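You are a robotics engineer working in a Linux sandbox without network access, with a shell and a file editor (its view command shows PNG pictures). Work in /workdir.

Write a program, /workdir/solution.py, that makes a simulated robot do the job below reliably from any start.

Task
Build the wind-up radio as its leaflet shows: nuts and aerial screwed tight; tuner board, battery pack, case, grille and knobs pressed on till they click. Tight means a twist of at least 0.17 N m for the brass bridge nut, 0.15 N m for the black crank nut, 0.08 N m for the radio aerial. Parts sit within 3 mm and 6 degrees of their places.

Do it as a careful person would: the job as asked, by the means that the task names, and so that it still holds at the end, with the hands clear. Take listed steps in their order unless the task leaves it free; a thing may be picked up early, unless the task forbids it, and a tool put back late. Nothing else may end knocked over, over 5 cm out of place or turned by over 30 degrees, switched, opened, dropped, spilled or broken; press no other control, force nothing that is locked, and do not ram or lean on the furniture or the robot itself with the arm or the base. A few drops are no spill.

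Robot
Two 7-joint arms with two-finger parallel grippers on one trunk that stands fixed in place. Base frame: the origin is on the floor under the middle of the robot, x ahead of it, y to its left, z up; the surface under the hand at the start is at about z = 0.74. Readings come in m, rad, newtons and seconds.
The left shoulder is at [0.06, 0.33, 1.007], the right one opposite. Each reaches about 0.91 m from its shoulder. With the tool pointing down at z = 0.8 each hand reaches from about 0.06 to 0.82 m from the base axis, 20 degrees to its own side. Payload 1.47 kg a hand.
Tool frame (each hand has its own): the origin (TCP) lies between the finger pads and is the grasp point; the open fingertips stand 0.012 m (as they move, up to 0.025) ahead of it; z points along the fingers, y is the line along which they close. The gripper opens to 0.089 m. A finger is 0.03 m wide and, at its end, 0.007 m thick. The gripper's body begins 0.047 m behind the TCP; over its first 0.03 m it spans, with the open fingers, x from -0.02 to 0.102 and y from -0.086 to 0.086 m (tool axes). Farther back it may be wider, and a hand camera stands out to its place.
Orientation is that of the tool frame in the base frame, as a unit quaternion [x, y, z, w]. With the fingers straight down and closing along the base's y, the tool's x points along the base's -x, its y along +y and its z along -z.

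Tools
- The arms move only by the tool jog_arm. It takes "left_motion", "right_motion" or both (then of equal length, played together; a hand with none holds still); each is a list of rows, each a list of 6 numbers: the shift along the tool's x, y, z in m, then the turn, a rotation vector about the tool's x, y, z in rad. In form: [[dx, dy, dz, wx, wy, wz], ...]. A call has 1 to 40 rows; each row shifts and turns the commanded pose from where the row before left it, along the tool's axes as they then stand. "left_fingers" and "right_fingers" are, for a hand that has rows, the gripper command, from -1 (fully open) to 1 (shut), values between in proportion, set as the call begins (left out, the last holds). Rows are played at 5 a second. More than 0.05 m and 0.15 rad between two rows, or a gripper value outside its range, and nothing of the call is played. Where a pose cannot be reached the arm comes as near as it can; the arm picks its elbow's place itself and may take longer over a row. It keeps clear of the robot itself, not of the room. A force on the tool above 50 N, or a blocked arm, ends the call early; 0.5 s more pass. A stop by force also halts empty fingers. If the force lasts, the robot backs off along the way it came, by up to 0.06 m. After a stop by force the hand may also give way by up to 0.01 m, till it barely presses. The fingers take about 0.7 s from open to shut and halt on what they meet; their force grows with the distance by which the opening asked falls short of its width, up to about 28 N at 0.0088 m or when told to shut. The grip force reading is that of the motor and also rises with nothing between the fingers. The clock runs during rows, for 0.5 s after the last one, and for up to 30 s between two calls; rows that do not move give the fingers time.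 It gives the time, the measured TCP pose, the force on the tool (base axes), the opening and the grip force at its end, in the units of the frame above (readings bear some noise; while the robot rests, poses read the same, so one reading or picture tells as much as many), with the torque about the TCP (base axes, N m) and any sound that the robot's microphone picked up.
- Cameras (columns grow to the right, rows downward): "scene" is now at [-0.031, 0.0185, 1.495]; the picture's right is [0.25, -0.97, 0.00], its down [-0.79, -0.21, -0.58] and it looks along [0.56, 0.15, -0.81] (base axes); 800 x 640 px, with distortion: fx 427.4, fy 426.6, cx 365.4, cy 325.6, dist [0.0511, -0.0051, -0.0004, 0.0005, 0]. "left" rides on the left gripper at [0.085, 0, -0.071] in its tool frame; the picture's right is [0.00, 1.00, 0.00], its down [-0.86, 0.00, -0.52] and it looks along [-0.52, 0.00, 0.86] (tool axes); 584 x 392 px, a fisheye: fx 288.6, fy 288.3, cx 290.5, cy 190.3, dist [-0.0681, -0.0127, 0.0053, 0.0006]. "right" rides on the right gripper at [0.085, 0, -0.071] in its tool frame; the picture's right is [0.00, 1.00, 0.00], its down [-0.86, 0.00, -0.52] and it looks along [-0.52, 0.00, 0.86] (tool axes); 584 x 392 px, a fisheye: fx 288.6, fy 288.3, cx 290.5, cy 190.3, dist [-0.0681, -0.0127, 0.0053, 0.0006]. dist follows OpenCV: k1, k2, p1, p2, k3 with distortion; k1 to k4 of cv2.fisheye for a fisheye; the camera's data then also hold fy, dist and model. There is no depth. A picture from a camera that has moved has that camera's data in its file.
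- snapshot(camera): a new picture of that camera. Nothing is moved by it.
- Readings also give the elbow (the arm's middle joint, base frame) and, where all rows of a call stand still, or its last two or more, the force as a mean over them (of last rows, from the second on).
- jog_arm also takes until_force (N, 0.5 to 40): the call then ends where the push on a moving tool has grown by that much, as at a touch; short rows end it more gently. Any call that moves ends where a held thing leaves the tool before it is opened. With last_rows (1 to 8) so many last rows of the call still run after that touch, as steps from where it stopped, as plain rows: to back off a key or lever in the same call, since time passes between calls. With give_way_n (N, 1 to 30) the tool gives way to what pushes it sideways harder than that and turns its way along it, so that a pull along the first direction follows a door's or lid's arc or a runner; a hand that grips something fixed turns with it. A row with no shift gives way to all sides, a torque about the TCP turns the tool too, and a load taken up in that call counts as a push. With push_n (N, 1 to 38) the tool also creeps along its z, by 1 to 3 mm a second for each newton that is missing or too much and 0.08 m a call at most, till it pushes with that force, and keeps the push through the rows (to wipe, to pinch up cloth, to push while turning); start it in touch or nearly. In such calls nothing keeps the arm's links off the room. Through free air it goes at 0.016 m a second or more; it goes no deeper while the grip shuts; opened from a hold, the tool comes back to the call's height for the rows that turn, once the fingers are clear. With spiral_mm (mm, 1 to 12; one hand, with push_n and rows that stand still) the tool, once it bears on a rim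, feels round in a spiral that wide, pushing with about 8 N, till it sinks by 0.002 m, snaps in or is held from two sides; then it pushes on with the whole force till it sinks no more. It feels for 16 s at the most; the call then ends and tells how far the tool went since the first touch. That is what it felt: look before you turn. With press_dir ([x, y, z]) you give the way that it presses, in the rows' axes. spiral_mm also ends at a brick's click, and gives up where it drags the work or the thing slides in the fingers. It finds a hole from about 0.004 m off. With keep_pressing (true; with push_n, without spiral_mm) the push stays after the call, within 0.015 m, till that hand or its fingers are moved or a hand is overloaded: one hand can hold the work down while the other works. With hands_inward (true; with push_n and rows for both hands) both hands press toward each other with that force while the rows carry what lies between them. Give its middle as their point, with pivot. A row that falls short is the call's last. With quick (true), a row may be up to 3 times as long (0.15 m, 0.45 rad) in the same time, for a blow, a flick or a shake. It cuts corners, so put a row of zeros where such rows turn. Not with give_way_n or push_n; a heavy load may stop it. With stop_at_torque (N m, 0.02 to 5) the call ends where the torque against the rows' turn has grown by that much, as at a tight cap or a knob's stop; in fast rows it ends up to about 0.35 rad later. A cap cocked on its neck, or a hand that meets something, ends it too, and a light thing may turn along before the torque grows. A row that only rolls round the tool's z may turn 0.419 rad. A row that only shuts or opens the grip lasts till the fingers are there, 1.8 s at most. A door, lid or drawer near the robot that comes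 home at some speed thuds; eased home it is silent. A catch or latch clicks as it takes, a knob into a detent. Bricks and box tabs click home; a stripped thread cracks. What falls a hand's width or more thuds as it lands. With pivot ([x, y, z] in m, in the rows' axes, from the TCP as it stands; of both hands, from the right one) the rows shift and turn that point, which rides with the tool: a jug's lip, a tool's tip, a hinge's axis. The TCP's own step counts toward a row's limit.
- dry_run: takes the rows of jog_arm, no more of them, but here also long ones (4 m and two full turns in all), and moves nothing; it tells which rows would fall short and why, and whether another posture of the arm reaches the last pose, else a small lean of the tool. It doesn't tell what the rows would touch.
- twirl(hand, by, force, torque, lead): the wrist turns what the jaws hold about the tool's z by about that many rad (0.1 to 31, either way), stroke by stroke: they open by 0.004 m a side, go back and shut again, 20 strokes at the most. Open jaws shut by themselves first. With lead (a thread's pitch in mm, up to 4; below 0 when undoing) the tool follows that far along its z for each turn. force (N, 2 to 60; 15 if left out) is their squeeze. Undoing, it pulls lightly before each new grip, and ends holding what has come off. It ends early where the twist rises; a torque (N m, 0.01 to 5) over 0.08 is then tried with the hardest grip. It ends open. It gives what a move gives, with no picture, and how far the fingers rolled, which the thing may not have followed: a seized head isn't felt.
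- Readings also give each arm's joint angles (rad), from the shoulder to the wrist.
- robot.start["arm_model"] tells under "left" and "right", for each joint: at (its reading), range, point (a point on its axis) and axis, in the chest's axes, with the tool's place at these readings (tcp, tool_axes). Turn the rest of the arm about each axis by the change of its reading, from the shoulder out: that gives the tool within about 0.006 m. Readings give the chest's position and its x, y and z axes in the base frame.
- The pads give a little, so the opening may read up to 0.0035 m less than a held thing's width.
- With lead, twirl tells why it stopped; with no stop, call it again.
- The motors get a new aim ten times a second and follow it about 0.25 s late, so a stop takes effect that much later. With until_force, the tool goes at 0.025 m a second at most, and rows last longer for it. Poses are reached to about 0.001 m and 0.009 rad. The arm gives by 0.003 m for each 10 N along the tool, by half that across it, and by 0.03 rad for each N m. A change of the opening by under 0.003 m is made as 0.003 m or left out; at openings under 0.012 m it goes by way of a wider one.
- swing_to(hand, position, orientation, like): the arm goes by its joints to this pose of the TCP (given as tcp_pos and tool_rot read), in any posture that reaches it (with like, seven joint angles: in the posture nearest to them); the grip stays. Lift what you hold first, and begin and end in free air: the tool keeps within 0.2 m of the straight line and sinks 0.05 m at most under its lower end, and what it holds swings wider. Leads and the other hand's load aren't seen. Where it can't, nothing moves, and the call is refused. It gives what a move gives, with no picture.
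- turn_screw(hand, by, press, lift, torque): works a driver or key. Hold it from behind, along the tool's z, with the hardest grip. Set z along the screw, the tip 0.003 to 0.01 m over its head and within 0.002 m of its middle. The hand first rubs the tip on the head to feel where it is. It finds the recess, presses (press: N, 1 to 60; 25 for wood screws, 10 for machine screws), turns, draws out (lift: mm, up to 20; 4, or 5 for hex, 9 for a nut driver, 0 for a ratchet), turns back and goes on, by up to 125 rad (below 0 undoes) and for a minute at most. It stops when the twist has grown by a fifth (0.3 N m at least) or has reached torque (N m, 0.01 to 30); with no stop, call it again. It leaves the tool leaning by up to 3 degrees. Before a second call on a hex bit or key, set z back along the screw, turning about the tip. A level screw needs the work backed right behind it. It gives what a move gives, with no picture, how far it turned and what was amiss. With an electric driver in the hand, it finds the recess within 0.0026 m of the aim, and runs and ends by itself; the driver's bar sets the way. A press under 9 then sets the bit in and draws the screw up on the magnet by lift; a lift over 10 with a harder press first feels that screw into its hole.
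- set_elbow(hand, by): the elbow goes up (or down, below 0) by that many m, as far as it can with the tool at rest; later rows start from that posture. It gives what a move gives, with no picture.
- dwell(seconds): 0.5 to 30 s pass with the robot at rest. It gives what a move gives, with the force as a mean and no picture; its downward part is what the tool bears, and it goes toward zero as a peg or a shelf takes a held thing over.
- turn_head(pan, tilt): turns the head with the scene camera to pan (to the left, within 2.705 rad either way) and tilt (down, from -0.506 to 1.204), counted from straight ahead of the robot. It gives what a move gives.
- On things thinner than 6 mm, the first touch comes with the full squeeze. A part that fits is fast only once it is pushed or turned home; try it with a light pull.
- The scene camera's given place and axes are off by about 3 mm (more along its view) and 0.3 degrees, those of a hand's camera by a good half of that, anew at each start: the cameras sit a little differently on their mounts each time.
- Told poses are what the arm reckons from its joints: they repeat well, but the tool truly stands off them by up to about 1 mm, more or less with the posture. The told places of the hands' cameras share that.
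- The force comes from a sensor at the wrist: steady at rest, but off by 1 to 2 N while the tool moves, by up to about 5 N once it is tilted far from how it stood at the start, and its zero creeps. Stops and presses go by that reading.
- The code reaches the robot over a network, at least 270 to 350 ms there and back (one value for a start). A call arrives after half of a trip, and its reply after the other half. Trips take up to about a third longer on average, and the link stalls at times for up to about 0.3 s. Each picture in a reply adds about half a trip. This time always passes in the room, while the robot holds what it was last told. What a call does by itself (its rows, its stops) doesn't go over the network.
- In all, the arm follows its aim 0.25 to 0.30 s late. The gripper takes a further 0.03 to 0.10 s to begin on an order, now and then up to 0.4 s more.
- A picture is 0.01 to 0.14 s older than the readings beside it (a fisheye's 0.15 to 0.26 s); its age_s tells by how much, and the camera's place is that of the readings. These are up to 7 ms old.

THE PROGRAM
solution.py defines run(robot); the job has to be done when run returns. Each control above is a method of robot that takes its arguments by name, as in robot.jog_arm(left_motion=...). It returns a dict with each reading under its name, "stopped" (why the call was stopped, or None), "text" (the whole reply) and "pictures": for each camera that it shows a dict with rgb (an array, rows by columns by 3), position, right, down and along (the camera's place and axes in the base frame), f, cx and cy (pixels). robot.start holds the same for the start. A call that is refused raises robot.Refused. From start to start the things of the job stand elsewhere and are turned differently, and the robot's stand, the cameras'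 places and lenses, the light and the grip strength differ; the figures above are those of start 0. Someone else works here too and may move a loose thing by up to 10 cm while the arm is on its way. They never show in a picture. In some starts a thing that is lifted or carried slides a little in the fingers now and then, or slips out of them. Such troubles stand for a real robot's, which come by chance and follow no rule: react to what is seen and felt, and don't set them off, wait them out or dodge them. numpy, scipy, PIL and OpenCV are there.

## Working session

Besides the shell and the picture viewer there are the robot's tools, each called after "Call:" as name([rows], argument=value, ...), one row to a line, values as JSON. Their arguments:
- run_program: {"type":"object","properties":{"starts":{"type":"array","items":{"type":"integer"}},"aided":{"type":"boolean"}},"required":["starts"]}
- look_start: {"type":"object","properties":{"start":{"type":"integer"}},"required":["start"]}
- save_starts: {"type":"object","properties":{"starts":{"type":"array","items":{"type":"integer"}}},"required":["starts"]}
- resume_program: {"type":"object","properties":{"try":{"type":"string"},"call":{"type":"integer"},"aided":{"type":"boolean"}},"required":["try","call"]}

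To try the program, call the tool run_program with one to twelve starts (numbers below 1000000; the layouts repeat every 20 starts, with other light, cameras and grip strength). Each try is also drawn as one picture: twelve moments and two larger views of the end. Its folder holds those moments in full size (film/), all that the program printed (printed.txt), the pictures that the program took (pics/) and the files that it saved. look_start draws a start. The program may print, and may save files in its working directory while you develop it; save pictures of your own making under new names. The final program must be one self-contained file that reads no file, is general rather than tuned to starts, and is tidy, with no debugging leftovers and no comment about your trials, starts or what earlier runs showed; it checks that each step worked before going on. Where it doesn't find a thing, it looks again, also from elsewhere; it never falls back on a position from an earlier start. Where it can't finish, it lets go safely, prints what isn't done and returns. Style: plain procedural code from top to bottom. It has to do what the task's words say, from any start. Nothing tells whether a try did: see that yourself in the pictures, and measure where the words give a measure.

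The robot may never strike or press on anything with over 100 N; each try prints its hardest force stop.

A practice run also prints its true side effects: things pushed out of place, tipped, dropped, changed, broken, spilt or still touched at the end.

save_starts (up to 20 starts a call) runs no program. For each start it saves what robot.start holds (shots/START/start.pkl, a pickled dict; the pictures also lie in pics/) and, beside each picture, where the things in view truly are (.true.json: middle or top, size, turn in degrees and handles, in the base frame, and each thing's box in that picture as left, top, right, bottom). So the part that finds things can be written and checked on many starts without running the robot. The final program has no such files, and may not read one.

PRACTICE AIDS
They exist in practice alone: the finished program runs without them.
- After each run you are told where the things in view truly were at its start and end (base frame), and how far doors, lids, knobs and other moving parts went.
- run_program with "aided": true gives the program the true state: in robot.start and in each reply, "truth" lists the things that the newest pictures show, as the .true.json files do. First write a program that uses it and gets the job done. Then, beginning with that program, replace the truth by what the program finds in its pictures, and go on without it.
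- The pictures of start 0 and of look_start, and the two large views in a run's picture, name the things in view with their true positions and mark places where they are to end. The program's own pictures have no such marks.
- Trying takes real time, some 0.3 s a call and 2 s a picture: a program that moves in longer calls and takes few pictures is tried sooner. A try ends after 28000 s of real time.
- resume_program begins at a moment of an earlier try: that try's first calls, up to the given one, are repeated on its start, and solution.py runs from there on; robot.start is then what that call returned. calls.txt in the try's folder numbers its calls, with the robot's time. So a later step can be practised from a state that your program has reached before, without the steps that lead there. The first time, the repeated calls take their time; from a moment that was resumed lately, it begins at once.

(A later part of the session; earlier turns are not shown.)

```bash
cd /workdir/w; cat src/a_models.py src/b_geom.py src/c_fit.py; cat build.py lib.py
```

```text
"""Builds the wind-up radio of the leaflet.

Every part is known as a few simple solids. The hand cameras find the parts by colour and fit the solids to their
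edges. A part that lies badly is laid down afresh until it can be taken the way it goes in; it is then set over its
place by sight, put in by feel, and looked at again before the next one is begun.
"""
import functools
import itertools
import re
from types import SimpleNamespace

import cv2
import numpy as np
from scipy.spatial.transform import Rotation

MM = 0.001
TABLE = 0.74
UP = np.array([0.0, 0.0, 1.0])

# ---------------------------------------------------------------------------------------------------- the things

# How each stuff looks beside the table top, from lit to shaded, all in hundredths: a shade's share, its brightness,
# redness and blueness (see shades), and how much its brightness and its hue vary.
COLOURS = {
    "table": [(70, 12, 0, 0, 5, 1), (17, 1, 1, -1, 7, 2), (9, -14, 3, -3, 10, 2),
              (4, -38, 4, -6, 14, 2), (1, -77, 6, -14, 18, 3)],
    "room": [(10, -40, 25, 6, 14, 6), (15, -41, -17, -1, 15, 3), (22, -70, 45, -4, 15, 5),
             (15, -71, -5, 13, 31, 3), (12, -129, 11, -6, 38, 17), (26, -199, 2, -1, 6, 4)],
    "wood": [(33, 12, 6, -10, 8, 2), (53, -3, 9, -13, 9, 2), (14, -51, 14, -21, 21, 4)],
    "paper": [(38, 40, -10, 19, 10, 2), (41, -14, -13, 10, 29, 8), (21, -81, -48, 14, 12, 7)],
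    "teal": [(27, -26, -41, 17, 16, 6), (34, -42, -62, 20, 11, 4), (39, -106, -44, 2, 21, 8)],
    "blue": [(21, 17, -58, 48, 14, 6), (63, -71, -68, 63, 29, 5), (15, -99, -48, 51, 25, 8)],
    "red": [(18, -16, 59, 8, 11, 7), (19, -40, 83, 3, 11, 6), (33, -56, 104, -5, 9, 5),
            (31, -117, 109, -12, 29, 12)],
    "orange": [(28, -11, 35, -25, 7, 5), (23, -26, 46, -40, 8, 6), (20, -45, 56, -57, 14, 8),
               (29, -116, 69, -56, 21, 11)],
    "yellow": [(22, 5, 4, -49, 8, 4), (33, -4, 7, -65, 9, 5), (23, -11, 8, -87, 8, 6),
               (22, -72, 20, -89, 37, 13)],
    "lime": [(17, 3, -38, -24, 8, 7), (31, -17, -51, -44, 9, 6), (32, -33, -66, -64, 8, 6),
             (20, -102, -48, -73, 32, 14)],
    "green": [(21, -65, -35, -22, 18, 10), (21, -91, -60, -41, 12, 7), (18, -130, -27, -37, 33, 11),
              (40, -136, -62, -54, 14, 8)],
    "white": [(14, 37, -9, 16, 9, 2), (59, 20, -5, 10, 10, 2), (14, -20, -2, 3, 16, 3),
              (13, -68, 5, -13, 22, 5)],
    "cream": [(28, 46, -10, 16, 8, 2), (45, 32, -8, 12, 9, 2), (27, -10, -4, 2, 19, 4)],
    "brass": [(9, 34, -5, -18, 12, 8), (17, -6, 6, -41, 27, 7), (23, -48, 16, -59, 26, 5),
              (26, -81, 22, -76, 23, 6), (25, -89, 28, -94, 14, 6)],
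    "steel": [(17, 20, -9, 15, 29, 4), (24, -39, 4, -12, 17, 4), (26, -42, -2, 1, 37, 4),
              (11, -82, 5, -20, 33, 7), (22, -160, -3, 5, 24, 5)],
    "grey": [(42, -22, -9, 18, 35, 3), (28, -70, -6, 10, 37, 4), (30, -98, -1, -4, 46, 6)],
    "black": [(39, -100, -4, 13, 25, 3), (25, -134, -2, 5, 22, 4), (19, -167, 9, -13, 22, 7),
              (18, -184, -6, 1, 12, 7)],
    "slate": [(78, -88, -7, 15, 22, 2), (15, -126, -4, 9, 22, 3), (7, -151, 3, -3, 33, 5)],
    "hole": [(18, -54, 11, -15, 45, 6), (53, -92, -6, 13, 33, 3), (30, -162, -4, 1, 38, 7)],
}
STUFFS = list(COLOURS)


def disc(stuff, radius, z0, z1, x=0, y=0, top_radius=None):
    """An upright cylinder or cone, given in mm."""
    return [0, x * MM, y * MM, z0 * MM, z1 * MM, radius * MM, (top_radius or radius) * MM, STUFFS.index(stuff)]


def block(stuff, length, width, z0, z1, x=0, y=0):
    """A box, given in mm."""
    return [1, x * MM, y * MM, z0 * MM, z1 * MM, length * MM / 2, width * MM / 2, STUFFS.index(stuff)]


def bore(radius, z0, z1, x=0, y=0):
    """A hole, as a plug that just shows on the faces at z0 and z1."""
    return disc("hole", radius, z0 - 0.05, z1 + 0.05, x, y)


# Each in its own frame: the origin under its middle, z up as it sits in the radio.
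SHAPES = {kind: np.array(solids, np.float32) for kind, solids in {
    "chassis": [block("slate", 241, 153, 0, 11.7),
                block("slate", 230.5, 3, 11.7, 18.5, y=69.6), block("slate", 230.5, 3, 11.7, 18.5, y=-69.6),
                block("slate", 3, 136.2, 11.7, 18.5, x=113.7), block("slate", 3, 136.2, 11.7, 18.5, x=-113.7),
                disc("steel", 2.6, 11.7, 64.5, -92, 35), disc("steel", 2.6, 11.7, 111, -50, 35),
                disc("steel", 2.6, 11.7, 54.5, -15, 35), disc("steel", 2.6, 11.7, 54.5, 15, 35),
                disc("steel", 2.6, 11.7, 64.5, 74, 35),
                disc("grey", 17.4, 11.7, 21.5, 41.2, 35), bore(14.4, 11.7, 21.5, 41.2, 35),
                disc("grey", 19.9, 11.7, 21.5, -68, -35), bore(16.4, 11.7, 21.5, -68, -35),
                disc("grey", 5.3, 11.7, 23.7, -14, -46), disc("grey", 2.5, 23.7, 32.5, -14, -46),
                disc("grey", 5.3, 11.7, 23.7, 20, -23), disc("grey", 2.5, 23.7, 32.5, 20, -23),
                disc("grey", 5.3, 11.7, 23.7, 54, -46), disc("grey", 2.5, 23.7, 32.5, 54, -46),
                block("grey", 22, 36, 11.7, 27.7, 94, -35), block("hole", 15.4, 29.4, 12, 27.75, 94, -35)],
    "case": [block("teal", 238, 150, 0, 62.7), block("black", 76, 20, 62.7, 78, 16, 16.5),
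             block("paper", 71, 17, 77, 78.05, 16, 16.5),
             disc("teal", 25, 62.7, 69, -68, -35), bore(21.7, 62, 69, -68, -35), bore(8.9, 62, 62.7, -50, 35),
             bore(4.6, 62, 62.7, -3, -31), bore(4.6, 62, 62.7, 43, -31),
             disc("steel", 8, 62.7, 74, 98, 45), bore(4.8, 65, 74, 98, 45)],
    "rack": [block("wood", 270, 180, 0, 14.3), bore(16.8, 5, 14.3, 95, -18),
             disc("wood", 2.5, 14.3, 27.5, -100, -22), disc("wood", 2.5, 14.3, 27.5, -45, -22),
             disc("wood", 2.5, 14.3, 27.5, -95, 48), disc("wood", 2.5, 14.3, 27.5, -20, 48),
             disc("wood", 2.5, 14.3, 27.5, 45, 48),
             block("wood", 10, 28, 14.3, 26, -90, -72), block("wood", 10, 28, 14.3, 26, 30, -72)],
    "leaflet": [block("paper", 424, 320, 0, 3)],
    "bridge": [block("blue", 190, 26, 0, 6), bore(3.2, 0, 6, -83), bore(8.5, 0, 6, -41), bore(3.2, 0, 6, -6),
               bore(3.2, 0, 6, 24), bore(3.2, 0, 6, 83)],
    "tuner": [block("green", 83.4, 37.6, 0, 2.9), bore(3.3, 0, 2.9, -34, -11), bore(3.3, 0, 2.9, 0, 12),
              bore(3.3, 0, 2.9, 34, -11), block("white", 19.6, 21, 2.9, 19.6, -23, 4), disc("steel", 8.4, 2.9, 17.6, 23, 4),
              disc("brass", 2.7, 19.6, 61.3, -23, 4), disc("brass", 2.7, 17.6, 61.3, 23, 4),
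              block("black", 17, 7.2, 2.9, 4.5, 0, -9)],
    "battery": [block("lime", 13.6, 27.6, 0.3, 49.5), disc("steel", 2.7, 49, 49.8, y=-7), disc("steel", 2.7, 49, 49.8, y=7)],
    "red gear": [disc("red", 6.8, 0, 14.5), disc("red", 8.2, 14.5, 24), disc("red", 18.8, 24, 32.7), bore(3.1, 0, 32.7)],
    "knob": [disc("orange", 12.4, 0, 14.2), disc("orange", 12.4, 14.2, 15.8, top_radius=11), bore(3.5, 0, 10)],
    "grille": [disc("white", 28.8, 0, 11.2), disc("white", 28.8, 11.2, 12.8, top_radius=28), bore(25.3, 0, 10)],
    "drum": [disc("grey", 25.9, 0, 12), disc("brass", 7.7, 12, 80), bore(3, 0, 80)],
    "speaker": [disc("black", 16, 0, 20), disc("steel", 12.8, 20, 41.7, top_radius=26.7), disc("steel", 27.7, 41.7, 48.3),
                disc("black", 24.5, 47, 48.35)],
    "crank": [disc("yellow", 12, 0, 8.3), bore(3.2, 0, 8.3), block("yellow", 45.5, 13.4, 0, 8.4, x=32.8),
              disc("black", 7.8, 8.4, 26.6, x=48.2), disc("black", 7.8, 26.6, 29.6, x=48.2, top_radius=5)],
    "cream gear": [disc("cream", 8.7, 0, 15), disc("cream", 21.3, 15, 24), disc("cream", 6.3, 24, 34.2),
                   bore(3.2, 0, 34.2)],
    "aerial": [disc("brass", 2.8, 0, 10), disc("black", 7.7, 10, 31), disc("steel", 2.7, 31, 84), disc("steel", 2, 84, 101),
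               disc("steel", 2.8, 101, 105.5)],
    "dynamo": [disc("black", 12, 0, 2.6, top_radius=13.6), disc("steel", 13.6, 2.6, 21.7), disc("brass", 7.2, 21.7, 32.2)],
    "spacer": [disc("white", 7.9, 0, 34.6), bore(3.4, 0, 34.6)],
    "brass nut": [disc("brass", 6.9, 0, 3), disc("brass", 11.6, 3, 14.2), bore(3.1, 0, 14.2)],
    "black nut": [disc("black", 12.1, 0, 15), disc("black", 12.1, 15, 16.3, top_radius=10.9), bore(3, 0, 10)],
}.items()}


# ---------------------------------------------------------------------------------------------------- geometry


def rot(vector):
    return Rotation.from_rotvec(vector).as_matrix()


def rotvec(matrix):
    return Rotation.from_matrix(matrix[:3, :3]).as_rotvec()


def frame(place=(0, 0, 0), axes=np.eye(3)):
    pose = np.eye(4)
    pose[:3, :3], pose[:3, 3] = axes, place
    return pose


def inverse(pose):
    return frame(-pose[:3, :3].T @ pose[:3, 3], pose[:3, :3].T)


def carry(pose, points):
    return np.asarray(points) @ pose[:3, :3].T + pose[:3, 3]


def shifted(pose, by):
    return frame(pose[:3, 3] + by, pose[:3, :3])


def raised(pose, by):
    return shifted(pose, by * UP)


def turned(pose, vector, about):
    turn = rot(vector)
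    return frame(turn @ (pose[:3, 3] - about) + about, turn @ pose[:3, :3])


def length(vectors):
    return np.linalg.norm(vectors, axis=-1)


def unit(vectors):
    return vectors / (length(vectors)[..., None] + 1e-12)


def tilt(pose):
    return np.arccos(np.clip(pose[2, 2], -1, 1))


def slab(start, step, low, high):
    first, second = (low - start) / step, (high - start) / step
    return np.minimum(first, second), np.maximum(first, second)


def cast(solids, starts, directions):
    """How far each ray goes until it meets a solid (inf where it doesn't), and that solid's stuff."""
    boxy, x, y, z0, z1, a, b, stuff = solids.T
    ox, oy, oz = starts[..., 0:1] - x, starts[..., 1:2] - y, starts[..., 2:3]
    dx, dy, dz = (directions[..., i:i + 1] + 1e-9 for i in range(3))
    slope = np.where(boxy, 0, (b - a) / (z1 - z0))
    radius, growth = a + slope * (oz - z0), slope * dz
    square, mixed = dx * dx + dy * dy - growth * growth + 1e-12, ox * dx + oy * dy - radius * growth
    spread = mixed * mixed - square * (ox * ox + oy * oy - radius * radius)
    root = np.sqrt(np.maximum(spread, 0))
    enter, leave = (-mixed - root) / square, (-mixed + root) / square
    enter = np.where(spread < 0, np.inf, np.where((square < 0) & (growth < 0), -np.inf, enter))
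    leave = np.where((square < 0) & (growth > 0), np.inf, leave)
    if boxy.any():
        (x_in, x_out), (y_in, y_out) = slab(ox, dx, -a, a), slab(oy, dy, -b, b)
        enter, leave = np.where(boxy, np.maximum(x_in, y_in), enter), np.where(boxy, np.minimum(x_out, y_out), leave)
    z_in, z_out = slab(oz, dz, z0, z1)
    enter, leave = np.maximum(enter, z_in), np.minimum(leave, z_out)
    distance = np.where((enter <= leave) & (leave > 0), enter, np.inf)
    return distance.min(-1), stuff[distance.argmin(-1)].astype(int)


def cast_at(solids, pose, starts, directions):
    return cast(solids, carry(inverse(pose), starts), directions @ pose[:3, :3])


def clearance(solids, points):
    """About how far each point is from the nearest solid (below 0 inside it)."""
    boxy, x, y, z0, z1, a, b, _ = solids.T
    dx, dy, z = np.abs(points[..., 0:1] - x), np.abs(points[..., 1:2] - y), points[..., 2:3]
    aside = np.where(boxy, np.maximum(dx - a, dy - b), np.hypot(dx, dy) - a - (b - a) * np.clip((z - z0) / (z1 - z0), 0, 1))
    return np.maximum(aside, np.maximum(z0 - z, z - z1)).min(-1)


def edges(solids, step, eye=None):
    """Points along the solids' edges and the edges' directions; with an eye also the outlines of round sides."""
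    points, directions = [], []

    def line(start, end):
        count = int(np.clip(length(np.subtract(end, start)) / step, 1, 40))
        points.append(start + (np.arange(count)[:, None] + 0.5) / count * np.subtract(end, start))
        directions.append(np.tile(unit(np.subtract(end, start)), (count, 1)))

    for boxy, x, y, z0, z1, a, b, _ in solids.astype(float):
        if boxy:
            corners = [(x - a, y - b), (x + a, y - b), (x + a, y + b), (x - a, y + b)]
            for here, there in zip(corners, corners[1:] + corners[:1]):
                line((*here, z0), (*there, z0))
                line((*here, z1), (*there, z1))
                line((*here, z0), (*here, z1))
            continue
        for radius, z in ((a, z0), (b, z1)):
            angle = np.linspace(0, 2 * np.pi, int(np.clip(2 * np.pi * radius / step, 8, 60)), endpoint=False)
            cos, sin, zero = np.cos(angle), np.sin(angle), 0 * angle
            points.append(np.stack([x + radius * cos, y + radius * sin, z + zero], 1))
            directions.append(np.stack([-sin, cos, zero], 1))
        if eye is not None:
            ratio = (a + (b - a) * (eye[2] - z0) / (z1 - z0)) / np.hypot(eye[0] - x, eye[1] - y)
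            for side in (-1, 1) if abs(ratio) < 1 else ():
                angle = np.arctan2(eye[1] - y, eye[0] - x) + side * np.arccos(ratio)
                cos, sin = 1.002 * np.cos(angle), 1.002 * np.sin(angle)
                line((x + a * cos, y + a * sin, z0), (x + b * cos, y + b * sin, z1))
    return np.concatenate(points), np.concatenate(directions)


HULLS = {kind: edges(solids, 4 * MM)[0] for kind, solids in SHAPES.items()}
MIDDLES = {kind: (hull.min(0) + hull.max(0)) / 2 for kind, hull in HULLS.items()}
RADII = {kind: length(hull - MIDDLES[kind]).max() for kind, hull in HULLS.items()}
ROUND = {kind for kind, solids in SHAPES.items() if not solids[:, :3].any()}


def middle(kind, pose):
    return carry(pose, MIDDLES[kind])


def bottom(kind, pose):
    return carry(pose, HULLS[kind])[:, 2].min()


def resting(kind, axes, place, floor):
    """The pose with these axes, the middle over the place and the lowest point on the floor."""
    pose = frame(-axes @ MIDDLES[kind] + [place[0], place[1], 0], axes)
    return raised(pose, floor - bottom(kind, pose))


CAMERA = frame([0.0851, 0, -0.0712], rot([0, -0.5434, 0]) @ rot([0, 0, np.pi / 2]))


def tip_reach(width):
    """How far the fingertips stand ahead of the tool's origin at this opening."""
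    return 0.025 - 0.013 * ((width - 0.012) / 0.077) ** 2


def fingers(width):
    """The two fingers as solids in the tool's frame."""
    half, tip = width / MM / 2, tip_reach(width) / MM
    return np.array([solid for side in (-1, 1) for solid in (
        block("black", 29.4, 7.8, tip - 38.5, tip - 2.1, y=side * (half + 4.1)),
        block("black", 20, 4.5, tip - 40, tip - 13, y=side * (half + 10.2)))])


def knuckles(width):
    """What lies behind the fingers, generously, as solids in the tool's frame."""
    half, tip = width / MM / 2, tip_reach(width) / MM
    return np.array([block("white", 50, 110, -80, -44)] + [solid for side in (-1, 1) for solid in (
        block("black", 31, 22, -70, tip - 38, y=side * (half + 11)),
        block("black", 24, 42, -70, tip - 50, y=side * (half + 35)))])


# ---------------------------------------------------------------------------------------------------- seeing


def pixels(view, points):
    """Where points show in a hand camera's picture."""
    local = (points - view.eye) @ view.axes.T
    aside = np.hypot(local[..., 0], local[..., 1]) + 1e-12
    angle = np.arctan2(aside, local[..., 2])
    bent = angle * np.polyval([*view.dist[::-1], 1], angle * angle)
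    return local[..., :2] * (bent / aside)[..., None] * view.focus + view.centre


def sight_lines(view, places):
    """The directions in which these places of the picture lie."""
    flat = (places - view.centre) / view.focus
    bent = angle = np.minimum(length(flat) + 1e-12, 1.1)
    for _ in range(8):
        angle = bent / np.polyval([*view.dist[::-1], 1], angle * angle)
    return np.concatenate([unit(flat) * np.sin(angle)[..., None], np.cos(angle)[..., None]], -1) @ view.axes


def in_picture(view, places):
    high, wide = view.rgb.shape[:2]
    return ((places[..., 1] > 4) & (places[..., 1] < high - 5) & (length(places - view.centre) < wide / 2 - 12))


def sample(image, places):
    places = places.astype(np.float32).reshape(len(places), -1, 2)
    return cv2.remap(image, places[..., 0], places[..., 1], cv2.INTER_LINEAR, borderMode=cv2.BORDER_REPLICATE)


def unhidden(view, points, screens, slack=0.3 * MM):
    """Which points no screen (solids and their pose) hides from the camera."""
    distance = length(points - view.eye)
    lines = (points - view.eye) / distance[:, None]
    seen = np.ones(len(points), bool)
    for solids, pose in screens:
        seen &= cast_at(solids, pose, view.eye, lines)[0] > distance - slack
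    return seen


def find_edges(view, solids, pose, screens, reach):
    """For the solids' edges in sight: the points, the normals in the picture, how far along them (px) the picture's
    own edges lie, and how clear those are (0 to 1)."""
    step = 3 * length(pose[:3, 3] - view.eye) / view.focus[0]
    points, directions = edges(solids, step, carry(inverse(pose), view.eye))
    points, directions = carry(pose, points), directions @ pose[:3, :3].T
    keep = in_picture(view, pixels(view, points))
    keep[keep] = unhidden(view, points[keep], [(solids, pose), *screens])
    points, directions = points[keep], directions[keep]
    if len(points) == 0:
        return points, points[:, :2], points[:, 0], points[:, 0]
    places = pixels(view, points)
    along = unit(pixels(view, points + 1e-4 * directions) - places)
    normals = along[:, ::-1] * [1, -1]
    offsets = np.arange(-reach - 1.5, reach + 1.6, 0.5)
    profile = sum(sample(view.rgb, (places + aside * along)[:, None] + offsets[:, None] * normals[:, None])
                  for aside in (-1, 0, 1)) / 3
    change = length(profile[:, 4:] - profile[:, :-4])
    peak = (change[:, 1:-1] >= change[:, :-2]) & (change[:, 1:-1] > change[:, 2:])
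    merit = peak * np.sqrt(change[:, 1:-1]) * np.exp(-(offsets[3:-3] / reach) ** 2)
    best, rows = merit.argmax(1) + 1, np.arange(len(points))
    before, top, after = (change[rows, best + i] for i in (-1, 0, 1))
    gap = offsets[best + 2] + np.clip(0.25 * (after - before) / (2 * top - before - after + 1e-9), -0.25, 0.25)
    return points, normals, gap, (merit.max(1) > 0) * top ** 2 / (top ** 2 + 0.06 ** 2)


def fit(solids, pose, views, spread, screens=(), axes=np.eye(3), reaches=(6, 4, 3, 2, 2)):
    """Moves the solids till their edges lie on those of the pictures.

    spread tells how far the pose may be off, along and about the given axes. Gives the pose and the share of the
    edges that were found where they should be."""
    pivot = edges(solids, 0.01)[0].mean(0)
    guess, share = pose, 0.0
    for reach in reaches:
        centre, rows, gaps, clarity = carry(pose, pivot), [], [], []
        for view in views:
            points, normals, gap, clear = find_edges(view, solids, pose, [*view.screens, *screens], reach)
            places = pixels(view, points)
            slopes = np.stack([((pixels(view, points + 1e-5 * axis) - places) * normals).sum(1) for axis in np.eye(3)], 1)
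            rows.append(np.hstack([slopes @ axes, np.cross(points - centre, slopes) @ axes]) / 1e-5 * spread)
            gaps.append(gap)
            clarity.append(clear)
        rows, gaps, clarity = np.concatenate(rows), np.concatenate(gaps), np.concatenate(clarity)
        if len(gaps) < 12:
            return pose, 0.0
        drift = np.concatenate([(centre - carry(guess, pivot)) @ axes, rotvec(pose @ inverse(guess)) @ axes]) / spread
        step = np.zeros(6)
        for _ in range(5):
            weight = min(1.0, 40 / len(gaps)) * clarity / (1 + ((gaps - rows @ step) / (reach / 4)) ** 2)
            step = np.linalg.solve(rows.T * weight @ rows + np.eye(6), rows.T * weight @ gaps - drift)
        share = np.mean(clarity * (np.abs(gaps - rows @ step) < 0.8))
        step *= spread
        pose = shifted(turned(pose, axes @ step[3:], centre), axes @ step[:3])
    return pose, share


def make_view(picture, width, offset):
    """A hand camera's picture with all that is needed to measure in it; offset corrects the camera's place."""
    left, _, right = np.linalg.svd(np.array([picture["right"], picture["down"], picture["along"]]))
    tool = frame(picture["position"], (left @ right).T) @ inverse(CAMERA)
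    return SimpleNamespace(rgb=picture["rgb"].astype(np.float32) / 255, axes=left @ right, tool=tool,
                           eye=picture["position"] + tool[:3, :3] @ offset, dist=np.array(picture["dist"]),
                           focus=np.array([picture["f"], picture["fy"]]),
                           centre=np.array([picture["cx"], picture["cy"]]) - 0.5,
                           width=width, screens=[(np.vstack([fingers(width), knuckles(width)]), tool)])


def camera_error(view):
    """How far the camera truly sits from where the view has it (tool axes), by the fingers in its picture."""
    bare = SimpleNamespace(**{**vars(view), "screens": [(knuckles(view.width), view.tool)]})
    pose, _ = fit(fingers(view.width), view.tool, [bare], np.array([3 * MM] * 3 + [1e-5] * 3),
                  reaches=(10, 8, 6, 4, 3, 2, 2))
    return (view.tool[:3, 3] - pose[:3, 3]) @ view.tool[:3, :3]
import glob
open('/workdir/solution.py','w').write(''.join(open(f).read() for f in sorted(glob.glob('/workdir/w/src/*.py'))))
import glob,sys,os,pickle,json,time
for _f in sorted(glob.glob('/workdir/w/src/*.py')): exec(compile(open(_f).read(),_f,'exec'))
from PIL import Image
from geo import sheet
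np.set_printoptions(precision=2,suppress=True,linewidth=170)
def shotview(x,off=np.zeros(3),own=True):
    v=make_view(x['pic'],x['w'],off); v.told=frame(*x['tool']); v.tag=x['tag']; v.name=x['name']; v.hand=x.get('hand'); v.width=x['w']; return v
def truth(s):
    return json.load(open(f'/workdir/shots/{s%20}/pics/000_scene.true.json'))['things']
KIND={'radio chassis':'chassis','spring drum':'drum','cream gear':'cream gear','red gear':'red gear','small dynamo':'dynamo','white spacer':'spacer','blue gear bridge':'bridge','small loudspeaker':'speaker','yellow crank':'crank','brass bridge nut':'brass nut','tuner board':'tuner','green battery pack':'battery','teal radio case':'case','speaker grille':'grille'}
def truepose(t):
    k=KIND[t['name']]; R=rot([0,0,np.radians(t['yaw'])]); return k,frame(np.array(t['centre'])-R@MIDDLES[k],R)
def overlay(v,items,z=3,pad=12,gamma=.7,crop=True,size=None):
    im=(255*np.clip(v.rgb,0,1)**gamma).astype(np.uint8); P=[]
    for solids,pose in items:
        pts,_=edges(solids,.0015,carry(inverse(pose),v.eye)); pts=carry(pose,pts)
        pts=pts[unhidden(v,pts,[(solids,pose)])]; P.append(pixels(v,pts))
    P=np.concatenate(P) if P else np.zeros((0,2)); x0=y0=0
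    if crop and len(P):
        c=(P.min(0)+P.max(0))/2; h=(P.max(0)-P.min(0))/2+pad
        if size: h=h.max()*np.ones(2); z=size/2/h[0]
        x0,y0=c-h; W,H=(2*h*z).astype(int)
    else: W,H=int(im.shape[1]*z),int(im.shape[0]*z)
    im=cv2.warpAffine(im,np.array([[z,0,-x0*z],[0,z,-y0*z]],float),(int(W),int(H)),flags=cv2.INTER_CUBIC)
    for p in P: cv2.circle(im,(int((p[0]-x0)*z*16),int((p[1]-y0)*z*16)),12,(255,0,255),-1,cv2.LINE_AA,4)
    return im
```

```bash
cd /workdir/w; cat t34.py; cat exp.py; cat t31.py | head -30; cat summ.py
```

```text
exec(open('/workdir/w/lib.py').read())
data=[]
for s in (6,1):
    d,model,chest=pickle.load(open(f'/workdir/runs/019_start{s}/ik.pkl','rb')); data+=d
job=SimpleNamespace(arm_model=model,reading={'chest position':chest},wall=-2,things=[],held=None); ground=terrain(job)
def swiv(j):
    T,e,w=limb(job,'left',j); S=SHOULDERS['left']; way=unit(w-S); out=e-S-((e-S)@way)*way; up=unit(UP-way[2]*way)
    return np.degrees(np.arctan2(out@np.cross(up,way),out@up)),length(w-S)
if __name__=='__main__':
  for x in data[:60]:
    a,b=swiv(x[1]),swiv(x[2]); best=swiv(postures(job,'left',limb(job,'left',x[2])[0][None],ground,233)[0][0])
    print('%-5s n%2d swivel %4.0f -> %4.0f best %4.0f span %.2f'%(x[0],len(x[4]) if x[0] in('jog','still') else 0,a[0],b[0],best[0],b[1]),x[2])
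def experiment(robot):
    job=new_job(robot); job.wall=-0.66; job.things=[]; rng=np.random.default_rng(int(robot.start['left_tcp_pos'][0]*1e4)); data=[]
    park(job,'right'); hand='left'; ground=terrain(job)
    r=robot.dry_run(left_motion=[[0,0,0.02,0,0,0.3]]); log({k:v for k,v in r.items()})
    def J(): return np.array(job.reading['left_joint angles'])
    def rnd():
        while True:
            T=frame([rng.uniform(.3,.62),rng.uniform(.0,.55),rng.uniform(.95,1.02)],pointing(rng.uniform(-np.pi,np.pi),rng.choice([0,0,rng.uniform(-.8,.8)])))
            j,s=postures(job,hand,T[None],ground,233)
            if s[0]<2: return T,j[0]
    for k in range(9):
        T,j=rnd()
        try: act(job,'swing_to',hand=hand,position=T[:3,3].tolist(),orientation=Rotation.from_matrix(T[:3,:3]).as_quat().tolist(),like=j.tolist())
        except robot.Refused: continue
        data.append(('swing',j,J(),T))
        for m in range(2):
            for _ in range(50):
                G,_=rnd(); here=tool(job,hand); turn=(G@inverse(here))[:2,:2]; yaw=np.arctan2(turn[1,0]-turn[0,1],np.trace(turn))
                way=straight(here,G,yaw=yaw); jj,s=postures(job,hand,np.array(way),ground)
                if np.isfinite(s).all() and np.abs(np.diff(jj[:,6])).max(initial=0)<1 and in_reach(job,hand,here,way): break
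            n=4 if m==0 else 40
            for i in range(0,len(way),n):
                j0=J(); st=here if i==0 else way[i-1]; follow(job,hand,st,way[i:i+n]); data.append(('jog',j0,J(),st,way[i:i+n],job.reading['left_elbow']))
            j0=J(); follow(job,hand,G,[G]*5); data.append(('still',j0,J(),G,[G]*5,job.reading['left_elbow']))
        j0=J(); e0=job.reading['left_elbow']; act(job,'set_elbow',hand=hand,by=0.05); data.append(('elbow',j0,J(),e0,job.reading['left_elbow']))
    pickle.dump((data,robot.start['arm_model'],robot.start['chest position']),open('ik.pkl','wb'))
exec(open('/workdir/w/lib.py').read())
import sys
def loadjob(p):
    n,d=pickle.load(open(p,'rb')); job=SimpleNamespace(**d)
    for t in job.things:
        if t.step: t.step=next(s for s in STEPS if s.kind==t.step.kind and np.allclose(s.place[:2,3],t.step.place[:2,3],atol=.002))
    return job
for run in ['013_start9','013_start5','013_start14','013_start1']:
    for k,nxt,g in [(7,'s8',(frame([0,0,0.005+tip_reach(.024)],pointing(0)),.024)),(8,'s9',(frame([0,0,0.005+tip_reach(.024)],pointing(0)),.024)),(17,'s18',TWIRLING['aerial']),(17,'s18',COLLAR),(18,'end',TWIRLING['black nut'])]:
        job=loadjob(f'/workdir/runs/{run}/{nxt}.pkl'); t=seated(job,STEPS[k])
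        if t is None: print(run,k,'none'); continue
        ways=t.step.place@spins(t.kind)@g[0]; room=crowding(job,job.chassis.pose@ways,g[1],terrain(job,t))
        try: h,w,half=best_arc(job,t,*g); print(run,k,h,'yaw',round(np.degrees(np.arctan2(w[1,0],w[0,0]))),'half',round(np.degrees(half)),''.join('X' if np.isinf(r) else str(int(r*5)) for r in room))
        except Trouble as e: print(run,k,e)
import sys,glob,re
for d in sorted(glob.glob(f'/workdir/runs/{sys.argv[1]}_start*'),key=lambda d:int(d.split('start')[1])):
    t=open(d+'/log.txt').read().split('\n')
    print(d.split('/')[-1],t[-2][:40],'|',' '.join(re.sub(r'.*end (.*) (\w)\w+ (\d+)s',lambda m:m[3]+('' if m[2]=='T' else '!'),l) for l in t if '==== end' in l))
    last=None;n=0
    for l in t:
        if ' !! ' in l or 'crack' in l or ' pop' in l or 'thud' in l or 'REFUSED' in l or 'above 50' in l or 'blocked' in l:
            m=l[12:]
            if m!=last and n<14: print('     ',l[:11],m[-130:]); n+=1
            last=m
```

```bash
cd /workdir/runs; awk '$1>=790 && $1<=842' 018_start8/log.txt | cut -c1-230 | head -70; echo; head -12 018_start0/log.txt | cut -c1-230; awk '$1>=84 && $1<=92' 018_start0/log.txt | cut -c1-230; cd ../w; python3 t34.py | head -40
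```

```text
 790 1442.0  . jog_arm left motion=4 until_force=5.0 [ 430.1 -245.4  798.4] F [0.9, 0.7, -0.3] Tz 0.01 w65.6 
 791 1443.9  . jog_arm left motion=1 fingers=1.0 [ 430.2 -245.4  798.6] F [0.9, 0.5, 0.0] Tz 0.01 w56.0 
 792 1446.2  . jog_arm left motion=3 [ 430.2 -245.   824. ] F [0.7, 0.7, -0.5] Tz 0.0 w0.0 stopped in row 3 (left hand): the held thing left the tool; the commanded pose is now the measured one
 792 1446.2 !! speaker: the speaker slipped out of the fingers
 792 1446.2 examine [ 0.43 -0.25  0.76] 0.05
 793 1448.0  . jog_arm left motion=1 fingers=-1.0 [ 430.3 -245.3  823.6] F [0.8, 0.5, -0.5] Tz 0.01 w88.8 
 795 1450.1  . jog_arm left motion=4 [ 424.4 -233.4  860.8] F [0.6, 0.6, -0.6] Tz 0.0 w88.8 
 798 1453.5  . jog_arm left motion=2 [ 425.1 -234.   924.8] F [0.4, 0.5, -0.1] Tz -0.01 w88.8 
 799 1457.3  . swing_to left  [ 434.3 -236.1  925.6] F [0.2, 0.5, -0.3] Tz 0.0 w88.8 
 801 1459.4  . jog_arm left motion=4 [ 435.5 -235.8  861.3] F [0.2, 0.5, -0.5] Tz 0.0 w88.8 
 804 1462.8  . jog_arm left motion=2 [ 435.1 -235.6  926.5] F [0.4, 0.5, -0.3] Tz -0.01 w88.8 
 805 1468.8  . swing_to left  [ 420.3 -250.6  926.3] F [0.8, 0.7, -0.5] Tz -0.02 w88.8 
 807 1470.9  . jog_arm left motion=4 [ 419.9 -250.4  860.3] F [0.6, 0.4, -0.7] Tz -0.01 w88.8 
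 809 1472.2 recognised speaker[ 400. -276.  761.] tilt71 c1.8 s0.39?; missing []
 809 1472.2 plan speaker[ 400. -276.  761.] tilt71 c1.8 s0.39 right w56 th30 tip[-4.  0. 37.] pick -40 1s
 810 1476.0  . jog_arm right motion=1 fingers=-0.477 [ 330.3 -310.  1380.4] F [0.0, -1.9, 0.8] Tz 0.21 w66.0 
 811 1477.4  . jog_arm left motion=2 [ 419.4 -250.4  926.5] F [0.9, 0.5, -0.7] Tz -0.01 w88.8 
 812 1480.0  . swing_to left  [ 514.2  456.5 1094. ] F [0.7, 0.8, -0.3] Tz 0.01 w88.8 
 813 1482.1  . swing_to left  [ 199.1  599.6 1119.7] F [0.4, 0.2, -0.6] Tz 0.0 w88.8 
 814 1485.2  . swing_to right  [ 491.7 -375.9 1139.7] F [0.2, -2.7, 0.9] Tz 0.33 w66.0 
 815 1487.0  . swing_to right  [ 351.7 -303.   943.9] F [-0.5, -2.2, -0.1] Tz 0.17 w66.0 
 817 1489.4  . jog_arm right motion=6 [ 352.3 -302.4  879. ] F [-0.1, -1.7, 0.2] Tz 0.14 w66.0 the right forearm leant on something, up to 68 N | hardest press of base, trunk or arm so far: 57 N | stops so far: 1 | stopped in row 
 819 1491.1  . jog_arm right motion=4 [ 352.5 -303.1  878. ] F [-0.3, -1.8, 0.2] Tz 0.14 w66.0 the right forearm leant on something, up to 48 N | hardest press of base, trunk or arm so far: 57 N | stops so far: 2 | stopped in row 
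 820 1492.4  . jog_arm right motion=2 [ 352.5 -304.3  943. ] F [0.0, -1.9, 0.3] Tz 0.16 w66.0 the right forearm leant on something, up to 39 N | hardest press of base, trunk or arm so far: 57 N | stops so far: 2
 821 1496.1  . swing_to right  [ 504.5 -289.4 1037.7] F [0.4, -1.0, 1.4] Tz 0.01 w66.0 hardest press of base, trunk or arm so far: 57 N | stops so far: 2
 822 1497.8  . swing_to right  [ 449.7 -179.3 1049.4] F [0.0, -0.2, 0.5] Tz 0.0 w66.0 hardest press of base, trunk or arm so far: 57 N | stops so far: 2
 823 1501.2  . swing_to right  [ 456.1 -325.9 1006. ] F [0.2, -1.9, 0.5] Tz 0.21 w66.0 hardest press of base, trunk or arm so far: 57 N | stops so far: 2
 824 1502.7  . swing_to right  [ 352.2 -302.8  944.2] F [-0.3, -1.6, 0.3] Tz 0.13 w66.0 hardest press of base, trunk or arm so far: 57 N | stops so far: 2
 826 1505.5  . jog_arm right motion=6 [ 351.5 -301.7  891.8] F [-2.4, -1.3, 1.4] Tz 0.05 w66.0 the right forearm leant on something, up to 63 N | hardest press of base, trunk or arm so far: 57 N | stops so far: 3 | stopped in row 
 826 1505.5 !! speaker: the hand found no way
 826 1505.5 plan speaker[ 400. -276.  761.] tilt71 c1.8 s0.39 right w56 th-30 tip[-5.  0. 38.] pick 40 1s
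 827 1507.8  . jog_arm right motion=1 fingers=-0.477 [ 351.6 -301.8  894. ] F [-0.4, -1.7, 0.0] Tz 0.12 w66.0 hardest press of base, trunk or arm so far: 57 N | stops so far: 3
 828 1510.0  . jog_arm right motion=6 [ 351.1 -300.9 1102.5] F [-0.3, -1.8, -0.3] Tz 0.14 w66.0 hardest press of base, trunk or arm so far: 57 N | stops so far: 3
 829 1514.3  . swing_to right  [ 361.4 -333.5 1095.6] F [-0.3, -1.7, 0.0] Tz 0.14 w66.0 hardest press of base, trunk or arm so far: 57 N | stops so far: 3
 830 1515.6  . swing_to right  [ 352.4 -303.1 1103.9] F [-0.1, -1.8, -0.2] Tz 0.16 w66.0 hardest press of base, trunk or arm so far: 57 N | stops so far: 3
 831 1515.6  . dry_run right hand would fall short: row 7, 8, 9 (row 7: joint 2, 4 at its end (1 is at the shoulder); short by 0.031 m and 0.0 rad; another posture of the arm reaches the last pose)
 832 1515.6  . dry_run right hand would fall short: row 7, 8, 9 (row 7: joint 2, 4 at its end (1 is at the shoulder); short by 0.031 m and 0.0 rad; another posture of the arm reaches the last pose)
 833 1519.3  . swing_to right  [ 451.  -179.8 1048.7] F [-0.2, -0.2, 0.4] Tz 0.01 w66.0 hardest press of base, trunk or arm so far: 57 N | stops so far: 3
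 834 1522.7  . swing_to right  [ 455.8 -327.5 1006.8] F [0.0, -2.2, 0.4] Tz 0.24 w66.0 hardest press of base, trunk or arm so far: 57 N | stops so far: 3
 835 1524.3  . swing_to right  [ 352.1 -303.1  943.7] F [-0.4, -2.1, 0.1] Tz 0.17 w66.0 hardest press of base, trunk or arm so far: 57 N | stops so far: 3
 837 1528.2  . jog_arm right motion=6 [ 341.5 -300.5  863. ] F [-4.9, -0.6, 0.0] Tz -0.08 w66.0 the right forearm leant on something, up to 239 N | hardest press of base, trunk or arm so far: 238 N | stops so far: 4 | stopped in r
 839 1531.1  . jog_arm right motion=4 [ 341.3 -297.8  870. ] F [-1.8, -1.8, 1.2] Tz 0.1 w66.0 the right forearm leant on something, up to 92 N | hardest press of base, trunk or arm so far: 238 N | stops so far: 5 | stopped in row 
 839 1531.1 !! speaker: the hand found no way
 839 1531.1 plan speaker[ 400. -276.  761.] tilt71 c1.8 s0.39 right w56 th30 tip[-8.  0. 36.] pick -40 1s
 840 1533.1  . jog_arm right motion=1 fingers=-0.477 [ 341.2 -297.9  870.9] F [-0.3, -2.1, 0.0] Tz 0.16 w66.0 hardest press of base, trunk or arm so far: 238 N | stops so far: 5
 841 1534.6  . jog_arm right motion=2 [ 341.2 -297.7  942.3] F [-0.5, -1.7, -0.1] Tz 0.12 w66.0 hardest press of base, trunk or arm so far: 238 N | stops so far: 5
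 842 1538.2  . swing_to right  [ 504.3 -289.8 1033.5] F [0.3, -0.8, 1.3] Tz 0.01 w66.0 hardest press of base, trunk or arm so far: 238 N | stops so far: 5

   1    0.0  . dry_run right hand would fall short: row 13, 14, 15, 16, 17, 18, 19, 20, 21, 22, 23, 24, 25, 26, 27 (row 13: the arm would meet the robot's body; short by 0.014 m and 0.122 rad; another posture of the arm rea
   3    4.0  . jog_arm right motion=28 [ 412.4 -172.5 1120.2] F [0.0, -0.2, 0.1] Tz 0.0 w88.7 the right forearm leant on something, up to 55 N | hardest press of base, trunk or arm so far: 54 N | stops so far: 1 | stopped in row 9
   4    7.7  . swing_to right  [ 449.8 -179.7  931.1] F [0.3, 0.1, 0.5] Tz 0.0 w88.7 hardest press of base, trunk or arm so far: 54 N | stops so far: 1
   5   13.2  . swing_to right  [ 330.4 -309.6 1380.1] F [0.1, 0.9, 0.3] Tz -0.08 w88.7 hardest press of base, trunk or arm so far: 54 N | stops so far: 1
   6   16.6  . swing_to left  [333.4 500.6 994.7] F [-0.2, -0.1, -0.1] Tz 0.01 w88.7 hardest press of base, trunk or arm so far: 54 N | stops so far: 1
   9   21.4  . swing_to left  [594.2 500.  994.9] F [-0.1, 0.0, -0.3] Tz 0.0 w88.7 hardest press of base, trunk or arm so far: 54 N | stops so far: 1
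  12   25.7  . swing_to left  [593.6 239.6 995. ] F [-0.4, 0.1, 0.0] Tz -0.01 w88.7 hardest press of base, trunk or arm so far: 54 N | stops so far: 1
  15   29.6  . swing_to left  [ 314.5  239.9 1004.3] F [-0.1, 0.1, 0.1] Tz -0.01 w88.7 hardest press of base, trunk or arm so far: 54 N | stops so far: 1
  18   34.5  . swing_to left  [ 199.7  600.2 1119.8] F [-0.4, -0.1, -0.5] Tz 0.0 w88.7 hardest press of base, trunk or arm so far: 54 N | stops so far: 1
  20   38.2  . jog_arm right motion=12 [ 295.9 -299.5 1016.8] F [0.1, -0.2, 0.0] Tz 0.02 w88.7 hardest press of base, trunk or arm so far: 54 N | stops so far: 1
  23   43.8  . swing_to right  [ 617.9 -314.1 1055.5] F [0.1, 0.0, 0.1] Tz 0.02 w88.7 hardest press of base, trunk or arm so far: 54 N | stops so far: 1
  24   45.1  . swing_to right  [ 593.2 -300.   995.1] F [0.3, 0.1, 0.2] Tz 0.01 w88.7 hardest press of base, trunk or arm so far: 54 N | stops so far: 1
  85  177.5 recognised dynamo[390. -93. 754.] tilt94 c1.4 s0.53?; missing []
  85  177.5 plan dynamo[390. -93. 754.] tilt94 c1.4 s0.53 left w28 th60 tip[-4.  0. 12.] pick -34 put 45 tilt15 [ 0.39 -0.09] 11s
  86  191.5  . jog_arm left motion=1 fingers=0.153 [ 199.8  600.  1120. ] F [-0.1, -0.2, -0.1] Tz -0.01 w37.2 hardest press of base, trunk or arm so far: 54 N | stops so far: 1
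  87  191.5  . dry_run right hand would fall short: row 16, 17, 18, 19, 20, 21, 22, 23, 24, 25, 26, 27 (row 16: the arm would meet the robot's body; short by 0.022 m and 0.122 rad; another posture of the arm reaches the las
  89  196.5  . jog_arm right motion=28 [ 356.  -180.9 1070.1] F [-0.2, -0.2, -0.1] Tz -0.01 w88.7 the right forearm leant on something, up to 45 N | hardest press of base, trunk or arm so far: 54 N | stops so far: 2 | stopped in r
  90  199.7  . swing_to right  [ 450.2 -180.4 1043.3] F [-0.1, -0.3, -0.1] Tz 0.01 w88.7 hardest press of base, trunk or arm so far: 54 N | stops so far: 2
  91  204.7  . swing_to right  [ 330.1 -310.8 1380. ] F [0.1, 0.3, 0.3] Tz -0.01 w88.7 hardest press of base, trunk or arm so far: 54 N | stops so far: 2
  92  208.0  . swing_to left  [481.7  85.8 999. ] F [-0.1, -0.6, -0.6] Tz -0.02 w37.2 hardest press of base, trunk or arm so far: 54 N | stops so far: 2
swing n 0 swivel   -0 ->   -0 best   -1 span 0.56 [ 0.3   0.37 -0.    1.44  0.    1.34 -1.29]
jog   n 3 swivel   -0 ->   -1 best    0 span 0.50 [ 0.18  0.2  -0.06  1.79  0.01  1.15 -1.49]
still n 5 swivel   -1 ->   -1 best    0 span 0.50 [ 0.18  0.2  -0.06  1.79  0.01  1.15 -1.49]
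jog   n 5 swivel   -1 ->   -1 best    0 span 0.45 [ 0.31 -0.12  0.08  2.04  0.01  1.22 -1.56]
still n 5 swivel   -1 ->   -1 best    1 span 0.45 [ 0.31 -0.12  0.08  2.04  0.01  1.22 -1.57]
elbow n 0 swivel   -1 ->   -1 best    1 span 0.45 [ 0.31 -0.12  0.08  2.04  0.01  1.22 -1.57]
swing n 0 swivel  -38 ->  -37 best  -38 span 0.40 [-0.58 -0.62  0.99  2.22  0.53  1.33  2.58]
jog   n 4 swivel  -37 ->  -30 best  -18 span 0.36 [-0.67 -0.6   0.75  2.36  0.41  1.26  2.33]
jog   n 4 swivel  -30 ->  -16 best   -1 span 0.37 [-0.85 -0.39  0.6   2.32  0.23  1.16  2.15]
jog   n 3 swivel  -16 ->   -5 best    0 span 0.42 [-0.97 -0.14  0.52  2.15  0.07  1.11  2.1 ]
still n 5 swivel   -5 ->   -5 best    0 span 0.42 [-0.97 -0.14  0.52  2.15  0.08  1.11  2.1 ]
jog   n19 swivel   -5 ->   -8 best   -0 span 0.42 [-0.55 -0.24  0.5   2.12  0.12  1.23  0.15]
still n 5 swivel   -8 ->   -8 best   -0 span 0.42 [-0.55 -0.24  0.5   2.12  0.12  1.23  0.15]
elbow n 0 swivel   -8 ->   -8 best   -0 span 0.42 [-0.55 -0.24  0.5   2.12  0.12  1.23  0.15]
swing n 0 swivel    1 ->    1 best    1 span 0.33 [-0.02 -0.38 -0.04  2.48  0.14  0.81 -0.55]
jog   n 4 swivel    1 ->   -0 best   -0 span 0.44 [ 0.05 -0.05  0.03  2.07 -0.02  1.13 -0.67]
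jog   n 4 swivel   -0 ->    2 best   -2 span 0.52 [ 0.16  0.26  0.11  1.69 -0.29  1.42 -0.78]
jog   n 3 swivel    2 ->    4 best   -1 span 0.56 [ 0.28  0.44  0.14  1.49 -0.52  1.56 -0.89]
still n 5 swivel    4 ->    4 best   -1 span 0.56 [ 0.28  0.44  0.14  1.49 -0.52  1.56 -0.89]
jog   n13 swivel    4 ->   14 best   36 span 0.30 [ 0.33 -0.71 -0.26  2.59 -0.18  1.25 -2.78]
still n 5 swivel   14 ->   14 best   36 span 0.30 [ 0.33 -0.71 -0.26  2.59 -0.18  1.25 -2.78]
elbow n 0 swivel   14 ->   14 best   36 span 0.30 [ 0.33 -0.71 -0.26  2.59 -0.18  1.25 -2.78]
swing n 0 swivel   -0 ->   -0 best   -0 span 0.49 [ 0.37  0.18 -0.04  1.85  0.01  1.11  0.77]
jog   n 4 swivel   -0 ->   -0 best   -0 span 0.48 [ 0.32  0.15 -0.02  1.87  0.    1.11  0.25]
jog   n 4 swivel   -0 ->    0 best   -0 span 0.48 [ 0.27  0.13  0.    1.9  -0.    1.11 -0.27]
jog   n 4 swivel    0 ->    0 best   -1 span 0.47 [ 0.22  0.12  0.02  1.92 -0.    1.1  -0.79]
jog   n 4 swivel    0 ->    0 best   -0 span 0.47 [ 0.18  0.1   0.03  1.94 -0.    1.1  -1.32]
jog   n 4 swivel    0 ->    0 best    0 span 0.47 [ 0.14  0.09  0.04  1.95  0.    1.11 -1.85]
still n 5 swivel    0 ->    0 best    0 span 0.47 [ 0.14  0.09  0.04  1.95  0.    1.11 -1.85]
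jog   n23 swivel    0 ->   -2 best    0 span 0.51 [ 0.18  0.27 -0.12  1.76  0.54  1.68  0.7 ]
still n 5 swivel   -2 ->   -2 best    1 span 0.51 [ 0.18  0.27 -0.12  1.76  0.54  1.68  0.7 ]
elbow n 0 swivel   -2 ->   -2 best    1 span 0.51 [ 0.18  0.27 -0.12  1.76  0.54  1.68  0.7 ]
swing n 0 swivel   22 ->   22 best   22 span 0.49 [-0.79  0.36  1.24  1.83 -0.37  1.21 -2.58]
jog   n 4 swivel   22 ->   19 best   -0 span 0.49 [-0.67  0.34  1.12  1.82 -0.33  1.19 -2.09]
jog   n 4 swivel   19 ->   17 best    0 span 0.50 [-0.56  0.32  1.    1.8  -0.29  1.18 -1.6 ]
jog   n 4 swivel   17 ->   16 best   -0 span 0.50 [-0.46  0.32  0.9   1.79 -0.27  1.17 -1.11]
jog   n 4 swivel   16 ->   14 best    0 span 0.50 [-0.36  0.32  0.81  1.77 -0.24  1.16 -0.6 ]
jog   n 4 swivel   14 ->   13 best    0 span 0.51 [-0.26  0.32  0.72  1.75 -0.23  1.16 -0.1 ]
still n 5 swivel   13 ->   13 best    1 span 0.51 [-0.26  0.32  0.72  1.76 -0.23  1.16 -0.1 ]
jog   n 8 swivel   13 ->   21 best    5 span 0.45 [-0.68  0.36  1.21  2.    0.45  0.52 -1.2 ]
```

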